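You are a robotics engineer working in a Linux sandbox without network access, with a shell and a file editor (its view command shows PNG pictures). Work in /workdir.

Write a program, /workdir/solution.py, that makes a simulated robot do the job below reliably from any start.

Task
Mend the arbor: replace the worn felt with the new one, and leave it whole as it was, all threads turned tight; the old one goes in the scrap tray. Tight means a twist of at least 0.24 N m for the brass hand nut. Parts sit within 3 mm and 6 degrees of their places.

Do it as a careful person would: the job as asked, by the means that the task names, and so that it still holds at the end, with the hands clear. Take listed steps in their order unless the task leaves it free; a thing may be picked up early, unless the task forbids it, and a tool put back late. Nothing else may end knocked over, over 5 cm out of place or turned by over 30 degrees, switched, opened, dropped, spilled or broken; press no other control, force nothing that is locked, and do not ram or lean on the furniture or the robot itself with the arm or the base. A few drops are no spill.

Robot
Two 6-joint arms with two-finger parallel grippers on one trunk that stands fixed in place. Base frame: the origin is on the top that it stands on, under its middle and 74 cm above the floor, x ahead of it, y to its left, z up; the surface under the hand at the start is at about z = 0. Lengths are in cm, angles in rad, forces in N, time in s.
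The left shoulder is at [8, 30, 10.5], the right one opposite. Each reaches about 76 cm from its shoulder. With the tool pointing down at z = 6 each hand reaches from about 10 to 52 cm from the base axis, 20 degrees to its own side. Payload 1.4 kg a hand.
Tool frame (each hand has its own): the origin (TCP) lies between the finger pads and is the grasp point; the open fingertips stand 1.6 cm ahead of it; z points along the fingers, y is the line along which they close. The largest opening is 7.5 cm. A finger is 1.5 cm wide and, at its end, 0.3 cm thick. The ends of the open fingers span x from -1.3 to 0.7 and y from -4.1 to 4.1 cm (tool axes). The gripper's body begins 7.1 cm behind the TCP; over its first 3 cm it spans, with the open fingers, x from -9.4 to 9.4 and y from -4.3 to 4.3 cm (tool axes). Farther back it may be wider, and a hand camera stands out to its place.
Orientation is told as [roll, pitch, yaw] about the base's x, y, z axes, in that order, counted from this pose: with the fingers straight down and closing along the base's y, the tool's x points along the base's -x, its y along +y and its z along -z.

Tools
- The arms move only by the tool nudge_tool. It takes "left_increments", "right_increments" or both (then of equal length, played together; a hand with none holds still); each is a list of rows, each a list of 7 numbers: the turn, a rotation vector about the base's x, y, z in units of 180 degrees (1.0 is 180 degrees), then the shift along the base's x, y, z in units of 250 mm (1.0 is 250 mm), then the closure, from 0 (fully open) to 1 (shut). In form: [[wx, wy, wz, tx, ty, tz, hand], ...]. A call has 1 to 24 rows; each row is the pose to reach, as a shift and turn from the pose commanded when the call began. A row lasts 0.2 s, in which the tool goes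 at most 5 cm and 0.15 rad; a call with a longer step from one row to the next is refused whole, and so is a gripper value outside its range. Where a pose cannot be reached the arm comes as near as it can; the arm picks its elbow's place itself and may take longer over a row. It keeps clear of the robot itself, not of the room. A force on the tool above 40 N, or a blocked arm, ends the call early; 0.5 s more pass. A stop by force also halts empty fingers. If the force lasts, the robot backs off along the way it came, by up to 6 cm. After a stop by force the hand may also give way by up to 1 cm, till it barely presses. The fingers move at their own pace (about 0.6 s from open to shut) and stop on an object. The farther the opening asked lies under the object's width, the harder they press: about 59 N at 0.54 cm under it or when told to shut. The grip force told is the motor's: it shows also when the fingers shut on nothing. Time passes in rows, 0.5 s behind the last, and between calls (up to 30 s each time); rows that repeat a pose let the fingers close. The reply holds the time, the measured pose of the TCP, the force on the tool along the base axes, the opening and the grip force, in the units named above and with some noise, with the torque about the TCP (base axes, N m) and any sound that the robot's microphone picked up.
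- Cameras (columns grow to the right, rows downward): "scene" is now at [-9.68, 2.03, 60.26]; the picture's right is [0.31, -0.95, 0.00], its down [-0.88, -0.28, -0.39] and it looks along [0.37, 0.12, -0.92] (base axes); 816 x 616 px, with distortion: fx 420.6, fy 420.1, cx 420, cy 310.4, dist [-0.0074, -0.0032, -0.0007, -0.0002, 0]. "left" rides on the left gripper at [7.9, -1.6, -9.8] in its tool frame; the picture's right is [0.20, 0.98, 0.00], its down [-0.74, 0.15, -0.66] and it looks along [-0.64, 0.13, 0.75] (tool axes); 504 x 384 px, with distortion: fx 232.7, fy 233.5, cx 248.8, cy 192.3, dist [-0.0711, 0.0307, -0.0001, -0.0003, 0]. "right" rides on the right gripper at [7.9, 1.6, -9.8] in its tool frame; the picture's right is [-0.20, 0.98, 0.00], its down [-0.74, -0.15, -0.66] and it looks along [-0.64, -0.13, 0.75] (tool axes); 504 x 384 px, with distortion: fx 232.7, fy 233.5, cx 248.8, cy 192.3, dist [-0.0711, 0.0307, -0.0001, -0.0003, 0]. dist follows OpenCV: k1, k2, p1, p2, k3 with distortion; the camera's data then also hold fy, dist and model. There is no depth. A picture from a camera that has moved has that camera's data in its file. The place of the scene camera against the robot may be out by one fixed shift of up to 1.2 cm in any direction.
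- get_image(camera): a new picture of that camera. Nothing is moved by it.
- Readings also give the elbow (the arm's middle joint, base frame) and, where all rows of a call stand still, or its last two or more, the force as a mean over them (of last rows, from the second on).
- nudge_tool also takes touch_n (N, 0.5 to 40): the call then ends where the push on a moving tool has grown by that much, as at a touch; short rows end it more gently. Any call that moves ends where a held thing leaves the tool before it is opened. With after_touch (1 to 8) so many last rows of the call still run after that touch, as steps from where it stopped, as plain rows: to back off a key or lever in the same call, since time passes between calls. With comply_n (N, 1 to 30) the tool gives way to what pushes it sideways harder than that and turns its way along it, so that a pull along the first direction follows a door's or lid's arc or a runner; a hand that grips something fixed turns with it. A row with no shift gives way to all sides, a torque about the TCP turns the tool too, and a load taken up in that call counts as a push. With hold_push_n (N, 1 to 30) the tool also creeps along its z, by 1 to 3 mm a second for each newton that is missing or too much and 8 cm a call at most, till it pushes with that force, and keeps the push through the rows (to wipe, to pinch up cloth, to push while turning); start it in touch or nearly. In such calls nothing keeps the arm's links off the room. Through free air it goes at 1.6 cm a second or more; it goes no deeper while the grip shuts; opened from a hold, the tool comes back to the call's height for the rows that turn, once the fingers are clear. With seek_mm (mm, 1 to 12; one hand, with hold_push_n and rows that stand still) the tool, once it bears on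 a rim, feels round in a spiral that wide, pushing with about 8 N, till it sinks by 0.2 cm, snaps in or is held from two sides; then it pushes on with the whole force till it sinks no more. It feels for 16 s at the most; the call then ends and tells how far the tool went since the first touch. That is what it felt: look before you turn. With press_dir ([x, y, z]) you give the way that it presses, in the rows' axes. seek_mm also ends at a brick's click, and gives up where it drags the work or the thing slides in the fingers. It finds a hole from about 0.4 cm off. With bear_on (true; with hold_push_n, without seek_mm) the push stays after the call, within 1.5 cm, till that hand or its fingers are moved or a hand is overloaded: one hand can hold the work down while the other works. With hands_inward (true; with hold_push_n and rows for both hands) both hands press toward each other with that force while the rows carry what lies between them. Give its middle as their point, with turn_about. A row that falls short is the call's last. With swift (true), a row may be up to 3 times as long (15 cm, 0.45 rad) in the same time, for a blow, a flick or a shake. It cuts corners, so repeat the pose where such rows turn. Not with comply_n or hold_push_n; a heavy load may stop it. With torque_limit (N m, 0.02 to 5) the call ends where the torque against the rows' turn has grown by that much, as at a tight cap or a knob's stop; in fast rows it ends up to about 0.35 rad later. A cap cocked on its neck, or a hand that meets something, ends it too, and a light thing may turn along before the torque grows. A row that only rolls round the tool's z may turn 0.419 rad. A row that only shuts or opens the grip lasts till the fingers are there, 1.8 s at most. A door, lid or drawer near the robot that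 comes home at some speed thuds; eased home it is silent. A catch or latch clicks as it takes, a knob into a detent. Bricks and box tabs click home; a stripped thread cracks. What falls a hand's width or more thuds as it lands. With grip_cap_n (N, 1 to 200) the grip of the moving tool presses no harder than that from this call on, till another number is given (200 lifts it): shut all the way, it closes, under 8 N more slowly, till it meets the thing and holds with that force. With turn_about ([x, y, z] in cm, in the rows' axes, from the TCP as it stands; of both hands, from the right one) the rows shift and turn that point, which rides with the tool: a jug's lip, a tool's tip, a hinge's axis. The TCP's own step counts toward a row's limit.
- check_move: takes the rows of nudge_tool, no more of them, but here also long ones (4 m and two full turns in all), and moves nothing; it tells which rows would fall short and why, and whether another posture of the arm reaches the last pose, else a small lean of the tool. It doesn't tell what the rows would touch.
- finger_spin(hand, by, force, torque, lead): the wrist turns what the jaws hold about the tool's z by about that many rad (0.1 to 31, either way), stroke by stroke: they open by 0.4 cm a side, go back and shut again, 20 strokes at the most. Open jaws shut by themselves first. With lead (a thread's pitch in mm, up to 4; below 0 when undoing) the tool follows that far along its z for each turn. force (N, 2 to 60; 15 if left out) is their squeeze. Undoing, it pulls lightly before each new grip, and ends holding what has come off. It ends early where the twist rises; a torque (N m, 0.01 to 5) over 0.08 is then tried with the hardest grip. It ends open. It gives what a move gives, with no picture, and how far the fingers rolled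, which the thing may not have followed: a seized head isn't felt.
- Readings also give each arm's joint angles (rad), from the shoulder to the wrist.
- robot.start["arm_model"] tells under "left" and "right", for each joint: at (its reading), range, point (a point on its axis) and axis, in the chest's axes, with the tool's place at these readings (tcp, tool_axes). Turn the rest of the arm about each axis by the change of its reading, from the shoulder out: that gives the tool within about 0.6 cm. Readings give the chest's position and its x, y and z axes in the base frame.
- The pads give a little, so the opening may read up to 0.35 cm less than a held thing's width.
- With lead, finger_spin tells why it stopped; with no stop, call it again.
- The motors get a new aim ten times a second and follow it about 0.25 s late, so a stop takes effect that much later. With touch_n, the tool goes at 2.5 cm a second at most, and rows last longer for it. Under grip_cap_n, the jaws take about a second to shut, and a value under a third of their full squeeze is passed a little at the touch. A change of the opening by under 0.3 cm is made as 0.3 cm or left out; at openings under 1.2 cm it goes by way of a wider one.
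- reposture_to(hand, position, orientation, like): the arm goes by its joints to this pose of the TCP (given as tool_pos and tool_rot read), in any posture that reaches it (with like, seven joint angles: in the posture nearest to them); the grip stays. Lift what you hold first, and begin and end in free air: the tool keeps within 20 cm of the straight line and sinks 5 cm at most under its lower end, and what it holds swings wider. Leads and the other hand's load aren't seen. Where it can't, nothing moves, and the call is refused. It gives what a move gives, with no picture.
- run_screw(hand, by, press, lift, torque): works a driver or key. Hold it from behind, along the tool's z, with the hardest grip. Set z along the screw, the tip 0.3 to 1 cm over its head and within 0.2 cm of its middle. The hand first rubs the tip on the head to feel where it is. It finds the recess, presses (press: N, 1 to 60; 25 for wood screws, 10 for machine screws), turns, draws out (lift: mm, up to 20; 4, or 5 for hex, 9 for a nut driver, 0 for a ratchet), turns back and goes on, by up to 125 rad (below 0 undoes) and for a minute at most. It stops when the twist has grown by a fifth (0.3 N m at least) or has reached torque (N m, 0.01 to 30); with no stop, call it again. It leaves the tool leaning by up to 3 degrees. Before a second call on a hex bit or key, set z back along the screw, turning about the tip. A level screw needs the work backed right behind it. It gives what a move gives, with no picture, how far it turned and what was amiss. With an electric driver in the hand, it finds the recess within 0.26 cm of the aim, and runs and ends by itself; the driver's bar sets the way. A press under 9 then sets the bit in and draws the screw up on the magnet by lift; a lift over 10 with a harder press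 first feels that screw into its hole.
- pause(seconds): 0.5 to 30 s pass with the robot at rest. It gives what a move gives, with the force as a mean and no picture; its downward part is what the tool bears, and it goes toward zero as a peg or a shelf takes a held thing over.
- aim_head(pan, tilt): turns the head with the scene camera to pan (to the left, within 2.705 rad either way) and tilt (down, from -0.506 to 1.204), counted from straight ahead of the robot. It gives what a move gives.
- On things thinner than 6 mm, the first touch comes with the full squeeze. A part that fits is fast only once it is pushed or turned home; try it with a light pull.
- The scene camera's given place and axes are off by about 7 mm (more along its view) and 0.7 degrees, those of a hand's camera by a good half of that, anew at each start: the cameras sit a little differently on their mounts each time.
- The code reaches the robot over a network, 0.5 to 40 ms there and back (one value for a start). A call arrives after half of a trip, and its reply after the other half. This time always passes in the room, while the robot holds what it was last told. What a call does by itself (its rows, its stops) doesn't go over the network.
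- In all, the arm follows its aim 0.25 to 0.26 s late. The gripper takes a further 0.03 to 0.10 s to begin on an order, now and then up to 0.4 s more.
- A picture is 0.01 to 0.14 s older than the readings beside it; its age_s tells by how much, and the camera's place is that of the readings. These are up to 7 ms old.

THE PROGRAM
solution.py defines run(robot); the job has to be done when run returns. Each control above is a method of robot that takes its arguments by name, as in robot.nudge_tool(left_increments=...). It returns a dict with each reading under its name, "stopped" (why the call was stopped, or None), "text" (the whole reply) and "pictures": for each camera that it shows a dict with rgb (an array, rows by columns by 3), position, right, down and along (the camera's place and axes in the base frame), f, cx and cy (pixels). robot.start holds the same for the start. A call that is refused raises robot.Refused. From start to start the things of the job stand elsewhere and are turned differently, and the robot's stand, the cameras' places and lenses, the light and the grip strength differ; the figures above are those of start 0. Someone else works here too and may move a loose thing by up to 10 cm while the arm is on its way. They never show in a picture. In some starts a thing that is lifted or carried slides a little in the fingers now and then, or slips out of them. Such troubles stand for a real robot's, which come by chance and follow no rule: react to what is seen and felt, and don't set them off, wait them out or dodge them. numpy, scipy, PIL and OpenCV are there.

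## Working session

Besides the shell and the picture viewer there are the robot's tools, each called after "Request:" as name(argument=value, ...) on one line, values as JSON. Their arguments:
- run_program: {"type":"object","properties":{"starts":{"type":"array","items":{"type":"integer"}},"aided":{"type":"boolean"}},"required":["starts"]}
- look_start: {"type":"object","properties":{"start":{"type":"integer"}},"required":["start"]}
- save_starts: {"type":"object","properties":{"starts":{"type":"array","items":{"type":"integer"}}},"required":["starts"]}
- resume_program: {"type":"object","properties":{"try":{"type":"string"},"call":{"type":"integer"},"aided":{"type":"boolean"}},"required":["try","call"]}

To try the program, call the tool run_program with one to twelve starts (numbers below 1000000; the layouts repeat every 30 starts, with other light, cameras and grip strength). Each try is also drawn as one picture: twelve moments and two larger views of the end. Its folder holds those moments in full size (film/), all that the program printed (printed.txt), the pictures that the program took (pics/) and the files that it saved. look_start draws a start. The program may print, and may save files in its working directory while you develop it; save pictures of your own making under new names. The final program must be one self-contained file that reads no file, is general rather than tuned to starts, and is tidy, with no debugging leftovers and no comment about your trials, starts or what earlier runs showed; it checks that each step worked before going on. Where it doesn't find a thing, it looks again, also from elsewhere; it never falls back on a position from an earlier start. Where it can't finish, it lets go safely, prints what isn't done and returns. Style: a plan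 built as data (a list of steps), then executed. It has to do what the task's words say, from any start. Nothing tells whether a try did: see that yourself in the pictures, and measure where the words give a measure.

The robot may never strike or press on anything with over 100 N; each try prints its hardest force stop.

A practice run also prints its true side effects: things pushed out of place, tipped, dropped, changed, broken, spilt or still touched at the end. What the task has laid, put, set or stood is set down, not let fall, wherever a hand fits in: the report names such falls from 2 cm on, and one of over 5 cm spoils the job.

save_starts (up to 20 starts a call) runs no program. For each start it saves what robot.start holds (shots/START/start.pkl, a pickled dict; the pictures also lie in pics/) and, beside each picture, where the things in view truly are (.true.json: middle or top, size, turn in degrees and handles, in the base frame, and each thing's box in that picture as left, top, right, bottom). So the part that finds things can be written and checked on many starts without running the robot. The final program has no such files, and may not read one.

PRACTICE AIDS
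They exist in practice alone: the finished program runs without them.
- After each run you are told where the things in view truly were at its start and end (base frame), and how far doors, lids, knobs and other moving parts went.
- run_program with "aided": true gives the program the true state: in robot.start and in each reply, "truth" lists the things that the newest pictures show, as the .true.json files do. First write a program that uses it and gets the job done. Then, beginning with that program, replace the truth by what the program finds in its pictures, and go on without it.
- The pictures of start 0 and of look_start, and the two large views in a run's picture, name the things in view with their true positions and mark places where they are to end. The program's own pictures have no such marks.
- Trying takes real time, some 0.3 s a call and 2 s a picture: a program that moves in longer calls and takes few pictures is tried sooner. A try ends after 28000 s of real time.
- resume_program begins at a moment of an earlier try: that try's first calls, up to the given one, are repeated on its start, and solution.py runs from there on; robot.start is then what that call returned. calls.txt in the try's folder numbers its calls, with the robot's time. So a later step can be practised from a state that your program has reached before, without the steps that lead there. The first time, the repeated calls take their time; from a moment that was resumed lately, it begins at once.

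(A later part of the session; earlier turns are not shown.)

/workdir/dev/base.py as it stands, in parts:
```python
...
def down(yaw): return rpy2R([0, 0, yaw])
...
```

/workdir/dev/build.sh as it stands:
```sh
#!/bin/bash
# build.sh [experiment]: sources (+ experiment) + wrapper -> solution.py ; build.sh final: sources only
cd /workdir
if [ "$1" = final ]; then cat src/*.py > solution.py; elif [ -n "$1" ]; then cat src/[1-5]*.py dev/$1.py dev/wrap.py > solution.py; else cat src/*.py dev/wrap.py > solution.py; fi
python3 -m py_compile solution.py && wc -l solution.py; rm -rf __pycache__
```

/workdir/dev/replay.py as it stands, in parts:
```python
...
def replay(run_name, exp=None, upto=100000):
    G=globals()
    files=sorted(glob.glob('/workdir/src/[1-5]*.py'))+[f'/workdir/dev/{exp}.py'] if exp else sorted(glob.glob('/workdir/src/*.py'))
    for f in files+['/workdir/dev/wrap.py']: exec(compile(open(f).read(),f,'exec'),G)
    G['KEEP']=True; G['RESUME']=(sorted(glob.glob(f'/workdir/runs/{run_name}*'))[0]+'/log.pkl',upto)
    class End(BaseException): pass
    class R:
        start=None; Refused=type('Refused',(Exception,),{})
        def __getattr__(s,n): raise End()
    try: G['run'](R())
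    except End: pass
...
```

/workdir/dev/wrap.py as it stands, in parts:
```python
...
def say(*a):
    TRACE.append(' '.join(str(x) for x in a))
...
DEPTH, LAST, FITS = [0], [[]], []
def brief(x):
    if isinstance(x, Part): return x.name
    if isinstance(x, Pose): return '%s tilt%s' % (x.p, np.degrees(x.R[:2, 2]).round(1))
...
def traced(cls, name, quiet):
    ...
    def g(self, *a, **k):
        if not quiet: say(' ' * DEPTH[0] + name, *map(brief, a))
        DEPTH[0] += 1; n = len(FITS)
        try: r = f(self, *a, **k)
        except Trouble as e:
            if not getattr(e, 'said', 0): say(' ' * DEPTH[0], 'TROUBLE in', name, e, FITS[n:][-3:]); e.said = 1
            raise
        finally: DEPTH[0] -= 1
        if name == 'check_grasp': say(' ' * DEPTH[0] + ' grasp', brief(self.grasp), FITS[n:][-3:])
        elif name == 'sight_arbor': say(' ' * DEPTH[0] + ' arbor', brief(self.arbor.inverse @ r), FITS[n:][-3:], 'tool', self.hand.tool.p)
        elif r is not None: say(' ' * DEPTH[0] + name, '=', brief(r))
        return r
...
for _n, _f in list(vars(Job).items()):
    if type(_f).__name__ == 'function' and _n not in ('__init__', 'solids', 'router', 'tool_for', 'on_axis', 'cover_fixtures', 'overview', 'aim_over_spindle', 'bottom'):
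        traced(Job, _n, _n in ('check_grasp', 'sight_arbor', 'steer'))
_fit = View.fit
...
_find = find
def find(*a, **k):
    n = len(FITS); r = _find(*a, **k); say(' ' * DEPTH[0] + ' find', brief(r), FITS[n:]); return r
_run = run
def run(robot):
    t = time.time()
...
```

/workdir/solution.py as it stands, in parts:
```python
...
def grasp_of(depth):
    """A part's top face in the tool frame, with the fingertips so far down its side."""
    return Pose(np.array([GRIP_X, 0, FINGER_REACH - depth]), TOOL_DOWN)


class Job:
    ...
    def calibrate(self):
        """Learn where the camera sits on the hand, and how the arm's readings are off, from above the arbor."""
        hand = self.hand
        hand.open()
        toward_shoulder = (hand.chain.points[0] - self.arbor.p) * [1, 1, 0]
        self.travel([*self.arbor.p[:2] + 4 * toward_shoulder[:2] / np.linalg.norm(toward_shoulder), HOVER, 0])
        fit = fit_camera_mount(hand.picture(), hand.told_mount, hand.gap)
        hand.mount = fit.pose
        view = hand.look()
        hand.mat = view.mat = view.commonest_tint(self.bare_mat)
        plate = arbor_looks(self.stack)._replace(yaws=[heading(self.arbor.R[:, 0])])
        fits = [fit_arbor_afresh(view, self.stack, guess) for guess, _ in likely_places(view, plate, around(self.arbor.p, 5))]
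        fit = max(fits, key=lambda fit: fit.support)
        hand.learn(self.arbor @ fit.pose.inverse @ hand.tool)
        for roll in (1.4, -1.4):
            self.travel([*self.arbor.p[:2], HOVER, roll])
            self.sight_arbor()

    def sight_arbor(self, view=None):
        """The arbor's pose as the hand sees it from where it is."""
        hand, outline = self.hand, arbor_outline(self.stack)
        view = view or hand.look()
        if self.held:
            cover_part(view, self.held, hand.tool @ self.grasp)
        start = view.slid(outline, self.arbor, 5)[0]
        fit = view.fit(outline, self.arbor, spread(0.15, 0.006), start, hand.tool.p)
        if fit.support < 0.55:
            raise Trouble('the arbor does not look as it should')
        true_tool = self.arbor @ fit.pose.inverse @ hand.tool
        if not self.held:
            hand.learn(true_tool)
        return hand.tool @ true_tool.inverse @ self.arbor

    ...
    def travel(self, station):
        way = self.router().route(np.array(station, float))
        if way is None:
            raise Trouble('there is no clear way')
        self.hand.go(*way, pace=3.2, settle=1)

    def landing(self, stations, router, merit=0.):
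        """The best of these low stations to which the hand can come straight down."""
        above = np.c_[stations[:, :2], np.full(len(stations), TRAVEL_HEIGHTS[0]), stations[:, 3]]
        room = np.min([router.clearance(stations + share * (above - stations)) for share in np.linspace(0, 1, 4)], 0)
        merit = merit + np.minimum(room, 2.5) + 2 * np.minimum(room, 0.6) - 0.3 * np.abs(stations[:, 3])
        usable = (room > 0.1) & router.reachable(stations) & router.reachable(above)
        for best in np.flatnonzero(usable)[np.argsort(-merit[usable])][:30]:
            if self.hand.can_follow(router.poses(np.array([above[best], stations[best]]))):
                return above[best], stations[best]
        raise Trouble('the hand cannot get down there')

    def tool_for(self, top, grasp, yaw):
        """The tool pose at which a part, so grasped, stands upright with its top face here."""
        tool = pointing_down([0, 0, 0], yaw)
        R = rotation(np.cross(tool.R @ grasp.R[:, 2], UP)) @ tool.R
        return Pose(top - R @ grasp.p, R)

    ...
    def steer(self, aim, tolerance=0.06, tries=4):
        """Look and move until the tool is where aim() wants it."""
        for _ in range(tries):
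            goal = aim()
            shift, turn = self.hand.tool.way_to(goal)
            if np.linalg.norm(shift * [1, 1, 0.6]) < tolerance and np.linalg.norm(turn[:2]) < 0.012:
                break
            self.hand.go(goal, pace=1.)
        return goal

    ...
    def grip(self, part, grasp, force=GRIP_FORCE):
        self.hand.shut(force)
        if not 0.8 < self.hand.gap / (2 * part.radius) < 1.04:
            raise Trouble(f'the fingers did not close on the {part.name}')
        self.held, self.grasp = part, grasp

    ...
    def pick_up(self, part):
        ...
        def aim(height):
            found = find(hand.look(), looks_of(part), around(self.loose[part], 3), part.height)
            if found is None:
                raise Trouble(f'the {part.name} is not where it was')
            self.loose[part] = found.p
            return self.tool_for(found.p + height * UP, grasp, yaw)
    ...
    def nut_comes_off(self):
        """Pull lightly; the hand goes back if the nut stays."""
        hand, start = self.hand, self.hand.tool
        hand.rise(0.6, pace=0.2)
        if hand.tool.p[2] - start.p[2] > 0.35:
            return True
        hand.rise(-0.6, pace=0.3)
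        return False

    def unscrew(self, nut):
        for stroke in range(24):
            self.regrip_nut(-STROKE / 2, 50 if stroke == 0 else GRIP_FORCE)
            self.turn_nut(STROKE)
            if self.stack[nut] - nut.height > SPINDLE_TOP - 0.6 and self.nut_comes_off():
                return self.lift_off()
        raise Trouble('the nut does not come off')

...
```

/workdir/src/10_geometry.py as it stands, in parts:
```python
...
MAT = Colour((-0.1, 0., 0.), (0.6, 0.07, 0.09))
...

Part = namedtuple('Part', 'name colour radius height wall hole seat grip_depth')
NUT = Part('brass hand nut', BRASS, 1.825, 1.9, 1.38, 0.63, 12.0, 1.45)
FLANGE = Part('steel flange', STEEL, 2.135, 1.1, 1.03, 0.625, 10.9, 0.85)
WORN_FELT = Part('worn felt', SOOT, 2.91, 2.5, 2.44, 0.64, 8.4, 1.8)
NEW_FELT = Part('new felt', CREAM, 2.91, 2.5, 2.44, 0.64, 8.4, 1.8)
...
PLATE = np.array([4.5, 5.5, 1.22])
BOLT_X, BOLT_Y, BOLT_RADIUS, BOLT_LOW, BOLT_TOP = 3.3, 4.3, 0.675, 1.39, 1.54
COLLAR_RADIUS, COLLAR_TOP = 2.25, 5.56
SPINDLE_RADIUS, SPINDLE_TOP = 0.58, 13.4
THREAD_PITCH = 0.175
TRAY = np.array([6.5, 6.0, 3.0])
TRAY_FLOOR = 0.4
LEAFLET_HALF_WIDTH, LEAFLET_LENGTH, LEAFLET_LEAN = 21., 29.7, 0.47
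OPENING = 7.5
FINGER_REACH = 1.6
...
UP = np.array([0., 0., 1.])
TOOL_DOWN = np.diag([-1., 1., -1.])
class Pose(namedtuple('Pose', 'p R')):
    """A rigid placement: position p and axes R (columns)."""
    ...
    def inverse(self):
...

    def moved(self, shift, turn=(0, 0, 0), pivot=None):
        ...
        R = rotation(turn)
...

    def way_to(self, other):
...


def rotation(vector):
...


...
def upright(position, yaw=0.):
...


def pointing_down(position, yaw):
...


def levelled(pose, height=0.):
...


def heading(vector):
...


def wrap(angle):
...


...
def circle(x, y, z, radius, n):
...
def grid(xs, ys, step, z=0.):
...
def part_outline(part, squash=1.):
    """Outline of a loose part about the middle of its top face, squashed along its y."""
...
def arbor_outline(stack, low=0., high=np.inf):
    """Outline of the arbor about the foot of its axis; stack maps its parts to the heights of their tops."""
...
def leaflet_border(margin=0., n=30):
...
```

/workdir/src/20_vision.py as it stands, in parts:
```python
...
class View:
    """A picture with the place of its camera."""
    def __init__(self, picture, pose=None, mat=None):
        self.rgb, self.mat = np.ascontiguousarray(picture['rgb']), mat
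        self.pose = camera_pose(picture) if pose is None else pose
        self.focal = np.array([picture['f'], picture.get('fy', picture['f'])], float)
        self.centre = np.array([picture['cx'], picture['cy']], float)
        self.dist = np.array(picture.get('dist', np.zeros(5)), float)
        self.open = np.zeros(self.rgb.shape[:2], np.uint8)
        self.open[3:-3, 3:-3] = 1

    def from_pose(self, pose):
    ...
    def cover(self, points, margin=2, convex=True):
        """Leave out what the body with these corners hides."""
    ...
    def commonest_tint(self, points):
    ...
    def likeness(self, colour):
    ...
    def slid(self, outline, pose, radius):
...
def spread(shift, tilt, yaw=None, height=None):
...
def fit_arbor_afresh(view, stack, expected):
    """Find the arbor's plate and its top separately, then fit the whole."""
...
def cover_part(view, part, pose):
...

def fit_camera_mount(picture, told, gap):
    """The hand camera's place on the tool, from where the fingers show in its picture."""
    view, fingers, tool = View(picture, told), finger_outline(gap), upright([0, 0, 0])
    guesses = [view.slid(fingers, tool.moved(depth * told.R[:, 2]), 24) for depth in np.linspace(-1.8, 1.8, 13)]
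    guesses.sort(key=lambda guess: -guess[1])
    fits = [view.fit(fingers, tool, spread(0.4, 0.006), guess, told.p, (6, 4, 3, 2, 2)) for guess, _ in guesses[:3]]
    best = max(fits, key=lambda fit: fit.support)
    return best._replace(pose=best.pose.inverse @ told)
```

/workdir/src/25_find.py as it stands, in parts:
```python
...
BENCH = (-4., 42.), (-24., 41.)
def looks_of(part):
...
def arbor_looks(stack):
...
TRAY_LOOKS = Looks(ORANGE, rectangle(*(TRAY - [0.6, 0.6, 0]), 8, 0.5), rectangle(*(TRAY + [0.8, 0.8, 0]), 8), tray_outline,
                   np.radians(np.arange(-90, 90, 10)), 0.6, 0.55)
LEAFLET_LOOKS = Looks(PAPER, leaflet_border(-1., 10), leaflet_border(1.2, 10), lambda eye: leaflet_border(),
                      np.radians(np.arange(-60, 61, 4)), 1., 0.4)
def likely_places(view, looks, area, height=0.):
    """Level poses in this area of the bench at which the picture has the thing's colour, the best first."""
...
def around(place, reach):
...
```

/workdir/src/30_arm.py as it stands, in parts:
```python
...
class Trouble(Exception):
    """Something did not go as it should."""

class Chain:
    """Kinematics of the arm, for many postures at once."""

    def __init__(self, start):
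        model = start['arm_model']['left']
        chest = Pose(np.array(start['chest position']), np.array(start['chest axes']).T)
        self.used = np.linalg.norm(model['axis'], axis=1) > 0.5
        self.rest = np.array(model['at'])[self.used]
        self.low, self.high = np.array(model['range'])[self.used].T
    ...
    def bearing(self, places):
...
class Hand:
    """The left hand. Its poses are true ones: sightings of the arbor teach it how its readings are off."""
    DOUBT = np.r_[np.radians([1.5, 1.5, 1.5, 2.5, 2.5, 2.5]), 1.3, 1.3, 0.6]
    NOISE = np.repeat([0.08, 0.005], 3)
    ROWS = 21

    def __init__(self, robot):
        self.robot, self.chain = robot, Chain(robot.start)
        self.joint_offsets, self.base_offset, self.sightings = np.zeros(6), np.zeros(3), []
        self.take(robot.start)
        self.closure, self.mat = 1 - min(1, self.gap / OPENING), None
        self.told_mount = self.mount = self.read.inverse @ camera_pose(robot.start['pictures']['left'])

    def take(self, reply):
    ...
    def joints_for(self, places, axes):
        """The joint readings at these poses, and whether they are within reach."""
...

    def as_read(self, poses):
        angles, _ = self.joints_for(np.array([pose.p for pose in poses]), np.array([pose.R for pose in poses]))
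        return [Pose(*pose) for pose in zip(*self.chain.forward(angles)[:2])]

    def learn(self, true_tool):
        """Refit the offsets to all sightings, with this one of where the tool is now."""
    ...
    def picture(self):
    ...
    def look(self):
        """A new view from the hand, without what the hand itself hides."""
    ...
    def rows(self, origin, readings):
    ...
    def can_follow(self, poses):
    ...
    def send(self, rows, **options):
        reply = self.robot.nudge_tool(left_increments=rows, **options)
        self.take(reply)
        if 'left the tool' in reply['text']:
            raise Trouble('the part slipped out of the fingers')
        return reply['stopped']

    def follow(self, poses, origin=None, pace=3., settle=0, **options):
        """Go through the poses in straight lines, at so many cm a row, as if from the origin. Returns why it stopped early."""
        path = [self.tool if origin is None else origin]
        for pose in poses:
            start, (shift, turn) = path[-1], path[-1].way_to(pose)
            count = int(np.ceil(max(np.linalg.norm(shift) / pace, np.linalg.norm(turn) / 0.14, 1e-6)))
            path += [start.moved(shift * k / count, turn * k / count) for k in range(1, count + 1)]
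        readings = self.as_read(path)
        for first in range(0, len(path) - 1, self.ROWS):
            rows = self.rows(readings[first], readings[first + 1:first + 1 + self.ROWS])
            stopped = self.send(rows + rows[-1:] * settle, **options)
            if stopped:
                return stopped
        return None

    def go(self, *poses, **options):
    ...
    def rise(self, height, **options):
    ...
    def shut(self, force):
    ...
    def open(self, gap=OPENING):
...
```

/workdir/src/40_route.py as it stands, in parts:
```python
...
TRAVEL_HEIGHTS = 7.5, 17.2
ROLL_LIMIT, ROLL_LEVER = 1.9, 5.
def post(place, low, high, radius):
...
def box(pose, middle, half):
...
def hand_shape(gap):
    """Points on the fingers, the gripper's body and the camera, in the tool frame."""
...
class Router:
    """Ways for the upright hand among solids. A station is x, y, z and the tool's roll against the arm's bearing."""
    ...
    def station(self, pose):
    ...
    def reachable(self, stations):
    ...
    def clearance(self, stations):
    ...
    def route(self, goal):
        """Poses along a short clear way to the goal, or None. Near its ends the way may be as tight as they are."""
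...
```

```bash
cd /workdir; python3 - <<'EOF'
s=open('src/30_arm.py').read()
s=s.replace("""    ROWS = 21
""","""    DITHER = np.outer([12, 12, -9, -9, 6, 6, -4, -4, 2, 0], [1, 1, -1, 1, 1, 1]) / 1000
    ROWS = 24
""")
s=s.replace("""    def as_read(self, poses):
        angles, _ = self.joints_for(np.array([pose.p for pose in poses]), np.array([pose.R for pose in poses]))
        return""","""    def as_read(self, poses, dither=False):
        \"\"\"The readings at these poses. A dying shake of the joints at the end frees them of their friction.\"\"\"
        angles, _ = self.joints_for(np.array([pose.p for pose in poses]), np.array([pose.R for pose in poses]))
        if dither:
            angles = np.vstack([angles, angles[-1] + self.DITHER])
        return""")
a=s.index("    def follow("); b=s.index("    def go(")
s=s[:a]+'''    def follow(self, poses, pace=3., dither=False, **options):
        """Go through the poses in straight lines, at so many cm a row. Returns why it stopped early."""
        path = [self.tool]
        for pose in poses:
            start, (shift, turn) = path[-1], path[-1].way_to(pose)
            count = int(np.ceil(max(np.linalg.norm(shift) / pace, np.linalg.norm(turn) / 0.145, 1e-6)))
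            path += [start.moved(shift * k / count, turn * k / count) for k in range(1, count + 1)]
        readings = self.as_read(path, dither)
        for first in range(0, len(readings) - 1, self.ROWS):
            stopped = self.send(self.rows(readings[first], readings[first + 1:first + 1 + self.ROWS]), **options)
            if stopped:
                return stopped
        return None

'''+s[b:]
s=s.replace('''class Chain:''','''class Slip(Trouble):
    """The part has left the fingers."""


class Chain:''').replace("raise Trouble('the part slipped out of the fingers')","raise Slip('the part slipped out of the fingers')")
open('src/30_arm.py','w').write(s)
s=open('src/20_vision.py').read().replace("\n\n\n\ndef fit_camera","\n\n\ndef fit_camera"); open('src/20_vision.py','w').write(s)
EOF
cat > src/50_job.py <<'EOF'


# ---------------------------------------------------------------- the job

GRIP_X = -0.15
FIRM_GRIP, SOFT_GRIP, SPINNING_GRIP = 50, 15, 20
HOVER = 16.8
STROKE = 3.2
THREAD_START = 13.05
RUNNING_TORQUE, TIGHT_TORQUE = 0.2, 0.4


def grasp_of(depth):
    """A part's top face in the tool frame, with the fingertips so far down its side."""
    return Pose(np.array([GRIP_X, 0, FINGER_REACH - depth]), TOOL_DOWN)


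def apart(a, b):
    return np.linalg.norm((np.asarray(a) - b)[..., :2], axis=-1)


class Job:
    """What is known of the bench, and the things that the hand can do there."""

    def __init__(self, robot):
        self.robot, self.hand = robot, Hand(robot)
        self.arbor = self.tray = self.leaflet = self.bare_mat = None
        self.stack = {part: part.seat + part.height for part in (WORN_FELT, FLANGE, NUT)}
        self.loose, self.missing = {}, set()
        self.held = self.grasp = None

    # ------------------------------------------------------------ looking

    def overview(self):
        view = View(self.robot.get_image(camera='scene')['pictures']['scene'])
        view.mat = view.commonest_tint(grid((0, 28), (-20, 28), 0.7))
        return view

    def cover_fixtures(self, view):
        view.cover(self.leaflet(leaflet_border(n=40)[:, :3]))
        view.cover(self.arbor(np.vstack([circle(0, 0, z, COLLAR_RADIUS, 12)[:, :3] for z in (2, NEW_FELT.seat)])))
        for part, top in self.stack.items():
            cover_part(view, part, self.arbor @ upright(top * UP))
        return view

    def cover_held(self, view):
        if self.held:
            cover_part(view, self.held, self.hand.tool @ self.grasp)
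        return view

    def survey(self):
        view = self.overview()
        found = [find(view, looks, BENCH) for looks in (arbor_looks(self.stack), TRAY_LOOKS, LEAFLET_LOOKS)]
        if any(pose is None for pose in found):
            raise Trouble('the arbor, the tray or the leaflet is not in sight')
        self.arbor, self.tray, self.leaflet = map(levelled, found)
        self.map_mat(self.cover_fixtures(view))
        if not self.spot(NEW_FELT, view, BENCH):
            self.missing.add(NEW_FELT)

    def map_mat(self, view):
        places = grid(*BENCH, 1.5)
        patch = np.vstack([circle(0, 0, 0, radius, 8 * radius)[:, :3] for radius in (1, 2, 3, 4)])
        self.bare_mat = places[view.share(view.likeness(MAT), places[:, None] + patch) > 0.9]

    def spot(self, part, view, area):
        """Note where a loose part lies, if it shows in this area."""
        found = find(view, looks_of(part), area, part.height)
        if found is not None:
            self.loose[part] = found.p
            self.missing.discard(part)
        return found is not None

    def views(self, near):
        """Views of the bench from one place after another."""
        yield self.hand.look()
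        yield self.overview()
        shoulder = self.hand.chain.points[0]
        for place in (near, self.arbor.p, (self.arbor.p + shoulder) / 2 + [6, 3, 0], self.tray.p):
            for roll in (0, 1.5, -1.5):
                if any(self.try_travel([*place[:2], height, roll]) for height in (HOVER, 13, 10)):
                    yield self.hand.look()
            yield self.overview()

    def search(self, part):
        near = self.loose.get(part, self.arbor.p)
        if not any(self.spot(part, self.cover_held(self.cover_fixtures(view)), BENCH) for view in self.views(near)):
            raise Trouble(f'the {part.name} is nowhere to be seen')

    def check_bench(self, view, place):
        """Make sure that no loose part has been moved to near this place."""
        for part, known in list(self.loose.items()):
            if part is not WORN_FELT and self.spot(part, view, around(place, 9)) and apart(self.loose[part], known) > 2:
                raise Trouble(f'the {part.name} has been moved')

    def calibrate(self):
        """Learn where the camera sits on the hand, and how the arm's readings are off, from above the arbor."""
        hand = self.hand
        hand.open()
        toward_shoulder = (hand.chain.points[0] - self.arbor.p) * [1, 1, 0]
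        self.travel([*self.arbor.p[:2] + 4 * toward_shoulder[:2] / np.linalg.norm(toward_shoulder), HOVER, 0])
        fit = fit_camera_mount(hand.picture(), hand.told_mount, hand.gap)
        if fit.support < 0.6:
            raise Trouble('the fingers do not show clearly')
        hand.mount = fit.pose
        view = hand.look()
        hand.mat = view.mat = view.commonest_tint(self.bare_mat)
        plate = arbor_looks(self.stack)._replace(yaws=[heading(self.arbor.R[:, 0])])
        fits = [fit_arbor_afresh(view, self.stack, guess) for guess, _ in likely_places(view, plate, around(self.arbor.p, 5))]
        fit = max(fits, key=lambda fit: fit.support, default=None)
        if fit is None or fit.support < 0.6:
            raise Trouble('the hand does not see the arbor')
        hand.learn(self.arbor @ fit.pose.inverse @ hand.tool)
        for roll in (1.4, -1.4):
            self.travel([*self.arbor.p[:2], HOVER, roll])
            self.sight_arbor(hand.look())

    def sight_arbor(self, view, below=np.inf):
        """The arbor's pose as the hand sees it from where it is."""
        hand, outline = self.hand, arbor_outline(self.stack, high=below)
        start = self.cover_held(view).slid(outline, self.arbor, 5)[0]
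        fit = view.fit(outline, self.arbor, spread(0.15, 0.006), start, hand.tool.p)
        if fit.support < 0.55:
            raise Trouble('the arbor does not look as it should')
        true_tool = self.arbor @ fit.pose.inverse @ hand.tool
        if not self.held:
            hand.learn(true_tool)
        return hand.tool @ true_tool.inverse @ self.arbor

    def gauge(self, part):
        """See how high the topmost part sits on the spindle; returns the arbor's pose."""
        view = self.hand.look()
        arbor = self.sight_arbor(view, part.seat + 0.01)
        view, outline = view.from_pose(self.hand.tool @ self.hand.mount), part_outline(part)
        expected = arbor @ upright(self.stack[part] * UP)
        fit = view.fit(outline, expected, spread(0.04, 0.01, height=0.5), view.slid(outline, expected, 6)[0])
        if fit.support < 0.5:
            raise Trouble(f'the {part.name} does not show on the spindle')
        self.stack[part] = arbor.inverse(fit.pose.p)[2]
        return arbor

    def check_grasp(self):
        """See how the held part lies in the fingers; returns the view."""
        hand, part = self.hand, self.held
        if hand.gap < 1.5 * part.radius:
            raise Slip(f'the {part.name} is no longer in the fingers')
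        view = hand.look()
        local = View(view.picture, hand.mount)
        outline = part_outline(part, min(1, (hand.gap + 0.15) / (2 * part.radius)) if part.soft else 1)
        loose = [0.4, 0.02, 0.3, 0.01, 0.08, 0.01]
        fit = local.fit(outline, self.grasp, loose, local.slid(outline, self.grasp, 6)[0])
        if fit.support < 0.7:
            guesses = [self.grasp.moved([0, 0, sag], [0, tilt, 0]) for sag in (0, 0.5) for tilt in (-0.3, -0.15, 0, 0.15, 0.3)]
            fit = max((local.fit(outline, guess, loose, local.slid(outline, guess, 20)[0]) for guess in guesses), key=lambda fit: fit.support)
        if fit.support < 0.5:
            raise Trouble(f'the {part.name} lies askew in the fingers')
        self.grasp = fit.pose
        return view

    # ------------------------------------------------------------ getting about

    def solids(self, without=None):
        x, y, z = TRAY
        solids = [box(self.arbor, [0, 0, BOLT_TOP / 2], [*PLATE[:2], BOLT_TOP / 2]),
                  post(self.arbor.p, 0, NEW_FELT.seat, 2.6), post(self.arbor.p, 0, SPINDLE_TOP, 1.2),
                  post([0, 0], 0, 8, 5.7), post([0, 0], 0, 60, 3.5), post(self.hand.chain.points[0], 0, 20, 6.),
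                  box(self.leaflet.moved(0, LEAFLET_LEAN * self.leaflet.R[:, 1]), [6, 0, LEAFLET_LENGTH / 2 - 3],
                      [7, LEAFLET_HALF_WIDTH + 0.5, LEAFLET_LENGTH / 2 + 3])]
        for side in (-1, 1):
            solids += [box(self.tray, [side * x, 0, z / 2], [0.4, y, z / 2]), box(self.tray, [0, side * y, z / 2], [x, 0.4, z / 2])]
        solids += [post(self.arbor.p, 0, top, part.radius) for part, top in self.stack.items()]
        return solids + [post(top, 0, top[2], part.radius) for part, top in self.loose.items() if part is not without]

    def router(self, gap=None, without=None):
        shape = hand_shape(self.hand.gap if gap is None else gap)
        if self.held:
            rims = [circle(0, 0, z, share * self.held.radius, 14)[:, :3] for z in (0, -self.held.height) for share in (0.5, 1)]
            shape = np.vstack([shape, self.grasp(np.vstack(rims))])
        return Router(self.hand, shape, self.solids(without))

    def try_travel(self, station):
        way = self.router().route(np.array(station, float))
        if way:
            self.hand.go(*way, pace=3.2)
        return bool(way)

    def travel(self, station):
        if not self.try_travel(station):
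            raise Trouble('there is no clear way')

    def landing(self, stations, router, merit=0.):
        """The best of these low stations to which the hand can come straight down."""
        above = np.c_[stations[:, :2], np.full(len(stations), TRAVEL_HEIGHTS[0]), stations[:, 3]]
        room = np.min([router.clearance(stations + share * (above - stations)) for share in np.linspace(0, 1, 4)], 0)
        merit = merit + np.minimum(room, 2.5) + 2 * np.minimum(room, 0.6) - 0.3 * np.abs(stations[:, 3])
        usable = (room > 0.1) & router.reachable(stations) & router.reachable(above)
        for best in np.flatnonzero(usable)[np.argsort(-merit[usable])][:30]:
            if self.hand.can_follow(router.poses(np.array([above[best], stations[best]]))):
                return above[best], stations[best]
        raise Trouble('the hand cannot get down there')

    def tool_for(self, top, grasp, yaw):
        """The tool pose at which a part, so grasped, stands upright with its top face here."""
        tool = pointing_down([0, 0, 0], yaw)
        R = rotation(np.cross(tool.R @ grasp.R[:, 2], UP)) @ tool.R
        return Pose(top - R @ grasp.p, R)

    def on_axis(self, arbor, top, grasp, roll):
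        yaw = self.hand.chain.bearing(self.arbor.p) + roll
        return arbor @ self.arbor.inverse @ self.tool_for(self.arbor(top * UP), grasp, yaw)

    def steer(self, aim, tolerance, tries=4):
        """Look and move until the tool is where aim() wants it."""
        for _ in range(tries):
            goal = aim()
            shift, turn = self.hand.tool.way_to(goal)
            if np.linalg.norm(shift * [1, 1, 0.6]) < tolerance and np.linalg.norm(turn[:2]) < 0.015:
                break
            self.hand.go(goal, pace=1., dither=True)
        return goal

    def rise_to(self, height, pace=1.):
        if self.hand.tool.p[2] < height - 0.3:
            self.hand.rise(height - self.hand.tool.p[2], pace=pace)

    # ------------------------------------------------------------ taking and laying down

    def grip(self, part, grasp, force=None):
        self.hand.shut(force or (SOFT_GRIP if part.soft else FIRM_GRIP))
        if not 0.8 < self.hand.gap / (2 * part.radius) < 1.04:
            raise Trouble(f'the fingers did not close on the {part.name}')
        self.held, self.grasp = part, grasp

    def let_go(self):
        self.hand.open(2 * self.held.radius + 1.3)
        self.held = self.grasp = None

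    def fetch(self, part):
        if self.held is part and part not in self.stack:
            return
        if part not in self.stack:
            self.pick_up(part)
        elif part is NUT:
            self.unscrew()
        else:
            self.take_off(part)

    def lift_off(self):
        del self.stack[self.held]
        self.rise_to(HOVER, 0.8)
        self.check_grasp()

    def take_off(self, part):
        hand, grasp = self.hand, grasp_of(part.grip_depth)
        hand.open()
        self.travel([*self.arbor.p[:2], HOVER, 0])
        self.steer(lambda: self.on_axis(self.sight_arbor(hand.look()), self.stack[part], grasp, 0), 0.1)
        self.grip(part, grasp)
        self.lift_off()

    def pick_up(self, part):
        hand = self.hand
        hand.open()
        if part in self.missing:
            self.search(part)
        rolls = np.linspace(-ROLL_LIMIT, ROLL_LIMIT, 21)
        depths = np.array([part.grip_depth, 0.8])
        stations = np.array([[*self.loose[part] + (FINGER_REACH - depth) * UP, roll] for depth in depths for roll in rolls])
        above, low = self.landing(stations, self.router(without=part), np.repeat(depths, len(rolls)))
        self.travel(above)
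        depth, yaw = self.loose[part][2] + FINGER_REACH - low[2], heading(-hand.tool.R[:, 0])

        def aim(height):
            view = self.cover_fixtures(hand.look())
            self.check_bench(view, low)
            if not self.spot(part, view, around(low, 2.5)):
                self.missing.add(part)
                raise Trouble(f'the {part.name} is not where it was')
            return self.tool_for(self.loose[part] + height * UP, grasp_of(depth), yaw)
        hand.go(self.steer(lambda: aim(depth + 0.5), 0.15).moved(-(depth + 0.5) * UP), pace=0.6)
        self.steer(lambda: aim(0), 0.15, 1)
        self.grip(part, grasp_of(depth))
        del self.loose[part]
        self.rise_to(TRAVEL_HEIGHTS[0])
        self.check_grasp()

    def come_over(self, places, floor, merit=0.):
        """Carry the held part to above the best of these places; returns where its top face is to go."""
        top = floor + self.held.height
        rolls = np.linspace(-1.6, 1.6, 9)
        stations = np.array([[*place[:2], top + self.grasp.p[2], roll] for place in places for roll in rolls])
        above, low = self.landing(stations, self.router(OPENING), np.repeat(merit + np.zeros(len(places)), len(rolls)))
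        self.travel(above)
        return np.array([*low[:2], top])

    def set_down(self, top):
        hand, part = self.hand, self.held
        goal = self.tool_for(top, self.grasp, heading(-hand.tool.R[:, 0]))
        hand.go(goal.moved(UP), pace=1.5)
        hand.go(goal.moved(-0.15 * UP), pace=0.3)
        self.let_go()
        self.loose[part] = top
        self.rise_to(TRAVEL_HEIGHTS[0], 1.5)

    def lay_aside(self, part):
        self.fetch(part)
        places = self.bare_mat[apart(self.bare_mat, self.arbor.p) < 20]
        crowding = sum(np.maximum(0, 10 - apart(places, top)) for top in self.loose.values())
        openness = (apart(places[:, None], self.bare_mat) < 5).sum(1) / 20
        top = self.come_over(places, 0., openness - crowding - 0.1 * apart(places, self.arbor.p))
        self.check_bench(self.cover_held(self.cover_fixtures(self.check_grasp())), top)
        self.set_down(top)

    def scrap(self, part):
        self.fetch(part)
        top = self.come_over([self.tray.p], TRAY_FLOOR)
        tray = find(self.cover_held(self.cover_fixtures(self.check_grasp())), TRAY_LOOKS, around(top, 2.5))
        if tray is None:
            raise Trouble('the tray is not where it was')
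        self.tray = levelled(tray)
        self.set_down(np.r_[tray.p[:2], top[2]])

    # ------------------------------------------------------------ the spindle

    def aim_over_spindle(self, underside, roll):
        arbor = self.sight_arbor(self.check_grasp())
        return self.on_axis(arbor, underside + self.held.height, self.grasp, roll)

    def enter_spindle(self, roll):
        """Bring the held part's hole onto the spindle's end, circling a little as it comes down."""
        hand = self.hand
        self.travel([*self.arbor.p[:2], HOVER + 0.3, roll])
        for circling in (0.1, 0.2, 0.3):
            self.steer(lambda: self.aim_over_spindle(SPINDLE_TOP + 0.35, roll), 0.05, 5)
            start, turns = hand.tool, np.linspace(0, 1, 17)[1:]
            hand.go(*(start.moved([*circling * np.sin(np.pi * turn) * np.array([np.cos(19 * turn), np.sin(19 * turn)]), -0.95 * turn]) for turn in turns))
            if hand.tool.way_to(self.aim_over_spindle(SPINDLE_TOP - 0.22, roll))[0][2] > 0:
                return
            hand.rise(1., pace=0.4)
        raise Trouble(f'the {self.held.name} does not go onto the spindle')

    def slip_on(self, part):
        hand = self.hand
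        if part not in self.stack:
            self.fetch(part)
            self.enter_spindle(0)
            hand.go(self.on_axis(self.arbor, part.seat + part.height - 0.1, self.grasp, 0), pace=0.4)
            self.let_go()
            self.stack[part] = part.seat + part.height
        self.rise_to(part.seat + part.height + 3.5, 1.5)
        self.gauge(part)
        if abs(self.stack[part] - part.height - part.seat) > 0.25:
            raise Trouble(f'the {part.name} is not on its seat')
        self.stack[part] = part.seat + part.height
        self.rise_to(HOVER, 1.5)

    # ------------------------------------------------------------ the thread

    def turn_nut(self, angle, sink=0., step=0.14, **options):
        """Turn the held nut about its axis, following the thread. Returns why it stopped early."""
        start = self.hand.tool
        hub = start(self.grasp.p)
        poses = [start.moved((share * angle * THREAD_PITCH / (2 * np.pi) - sink) * UP, share * angle * UP, hub)
                 for share in np.linspace(0, 1, 1 + int(np.ceil(abs(angle) / step)))[1:]]
        stopped = self.hand.follow(poses, **options)
        turned = wrap(start.way_to(self.hand.tool)[1][2] - angle / 2) + angle / 2
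        self.stack[NUT] = max(NUT.seat + NUT.height, self.stack[NUT] + turned * THREAD_PITCH / (2 * np.pi))
        return stopped

    def regrip_nut(self, roll, force):
        hand, grasp = self.hand, grasp_of(NUT.grip_depth)
        if self.held:
            self.let_go()
            now = self.router().station(hand.tool)[3]
            rolls = np.linspace(now, roll, 2 + int(abs(roll - now) / 0.143))[1:]
            hand.go(*(self.on_axis(self.arbor, self.stack[NUT], grasp, between) for between in rolls))
        else:
            hand.open()
            self.travel([*self.arbor.p[:2], HOVER + 0.3, roll])
        for _ in range(3):
            arbor = self.gauge(NUT)
            goal = self.on_axis(arbor, self.stack[NUT], grasp, roll)
            miss = np.linalg.norm(goal.p - hand.tool.p)
            if miss > 0.12:
                hand.go(goal, pace=1.)
            if miss < 0.5:
                break
        self.grip(NUT, grasp, force)

    def nut_comes_off(self):
        """Pull lightly; the hand goes back if the nut stays."""
        hand, start = self.hand, self.hand.tool
        hand.rise(0.6, pace=0.2)
        if hand.tool.p[2] - start.p[2] > 0.35:
            return True
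        hand.rise(-0.6, pace=0.3)
        return False

    def unscrew(self):
        for _ in range(24):
            self.regrip_nut(-STROKE / 2, FIRM_GRIP)
            self.turn_nut(STROKE)
            if self.stack[NUT] - NUT.height > THREAD_START - 0.2 and self.nut_comes_off():
                return self.lift_off()
        raise Trouble('the nut does not come off')
EOF
python3 - <<'EOF'
s=open('/workdir/src/10_geometry.py').read()
s=s.replace("'name colour radius height wall hole seat grip_depth'","'name colour radius height wall hole seat grip_depth soft'")
s=s.replace("12.0, 1.45)","12.0, 1.45, False)").replace("10.9, 0.85)","10.9, 0.85, False)").replace("8.4, 1.8)","8.4, 1.8, True)")
open('/workdir/src/10_geometry.py','w').write(s)
s=open('/workdir/src/20_vision.py').read()
s=s.replace("self.rgb, self.mat = np.ascontiguousarray(picture['rgb']), mat","self.picture, self.rgb, self.mat = picture, np.ascontiguousarray(picture['rgb']), mat")
open('/workdir/src/20_vision.py','w').write(s)
s=open('/workdir/dev/wrap.py').read()
s=s.replace("'aim_over_spindle', 'bottom')","'aim_over_spindle', 'cover_held', 'views', 'try_travel', 'rise_to', 'spot', 'check_bench', 'map_mat', 'landing', 'fetch')")
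s=s.replace("        elif r is not None:","        elif name == 'gauge': say(' ' * DEPTH[0] + ' gauge %.2f' % self.stack[a[0]], FITS[-1:])\n        elif r is not None and name != 'steer':").replace("_n in ('check_grasp', 'sight_arbor', 'steer')","_n in ('check_grasp', 'sight_arbor', 'steer', 'gauge', 'let_go', 'grip')")
s=s.replace("n = len(FITS); r = _find(*a, **k); say(' ' * DEPTH[0] + ' find', brief(r), FITS[n:]); return r","n = len(FITS); r = _find(*a, **k)\n    if len(FITS) > n: say(' ' * DEPTH[0] + ' find', [c for c, v in globals().items() if v is a[1].colour][0], brief(r), FITS[n:])\n    return r")
open('/workdir/dev/wrap.py','w').write(s)
EOF
cat > dev/x1.py <<'EOF'


def run(robot):
    job = Job(robot); hand = job.hand
    job.survey(); job.calibrate()
    job.lay_aside(NUT); job.lay_aside(FLANGE); job.scrap(WORN_FELT)
    job.slip_on(NEW_FELT); job.slip_on(FLANGE)
    job.fetch(NUT)
    job.enter_spindle(STROKE / 2)
    job.stack[NUT] = THREAD_START + NUT.height
    job.turn_nut(-STROKE); hand.look()
    for k in range(4):
        job.regrip_nut(STROKE / 2, FIRM_GRIP)
        job.turn_nut(-STROKE, 0.2); hand.look()
    job.nut_comes_off(); hand.look()
EOF
dev/build.sh x1
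```

```text
1230 solution.py
```

Request:
run_program(starts=[2], aided=true)

```text
start 2: the program ran to its end; ended at 404 s after 243 calls; force stops 0; side effects: pa nut is still touched; picture: runs/015_start2/film.png
truly, at the start (base frame, cm): new felt middle [25.6, 18.8, 1.3], turned -44.0 degrees; steel flange middle [19.0, 7.0, 11.5], turned -90.0 degrees; brass hand nut middle [19.0, 7.0, 12.9], turned -90.0 degrees; worn felt middle [19.0, 7.0, 9.7], turned -90.0 degrees; tray top [15.0, -10.0, 0.4], turned -90.0 degrees; gauge holder middle [23.0, 50.0, 2.4], turned -90.0 degrees; black clamp knob middle [9.0, 45.0, 1.1], turned 90.0 degrees; leaflet middle [45.6, 4.5, 13.3], turned -90.0 degrees; blue gauge arm middle [10.4, 53.0, 1.2], turned -86.0 degrees; scrap tray middle [15.0, -10.0, 1.5], turned -90.0 degrees; leaflet middle [41.9, 68.0, 13.3], turned -90.0 degrees; granite gauge stand middle [18.0, 68.0, 9.1], turned -90.0 degrees
truly, at the end (base frame, cm): new felt middle [19.0, 7.0, 9.7], turned -127.0 degrees; steel flange middle [19.0, 7.0, 11.5], turned -93.0 degrees; brass hand nut middle [19.0, 7.0, 13.6], turned 100.0 degrees; worn felt middle [16.0, -10.4, 1.7], turned -105.0 degrees; tray top [15.0, -10.0, 0.4], turned -90.0 degrees; scrap tray middle [15.0, -10.0, 1.5], turned -90.0 degrees; leaflet middle [45.6, 4.5, 13.3], turned -90.0 degrees; black clamp knob middle [9.0, 45.0, 1.1], turned 90.0 degrees; gauge holder middle [23.0, 50.0, 2.4], turned -90.0 degrees
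calls 244 real 393 cpu 16 troubles []
```

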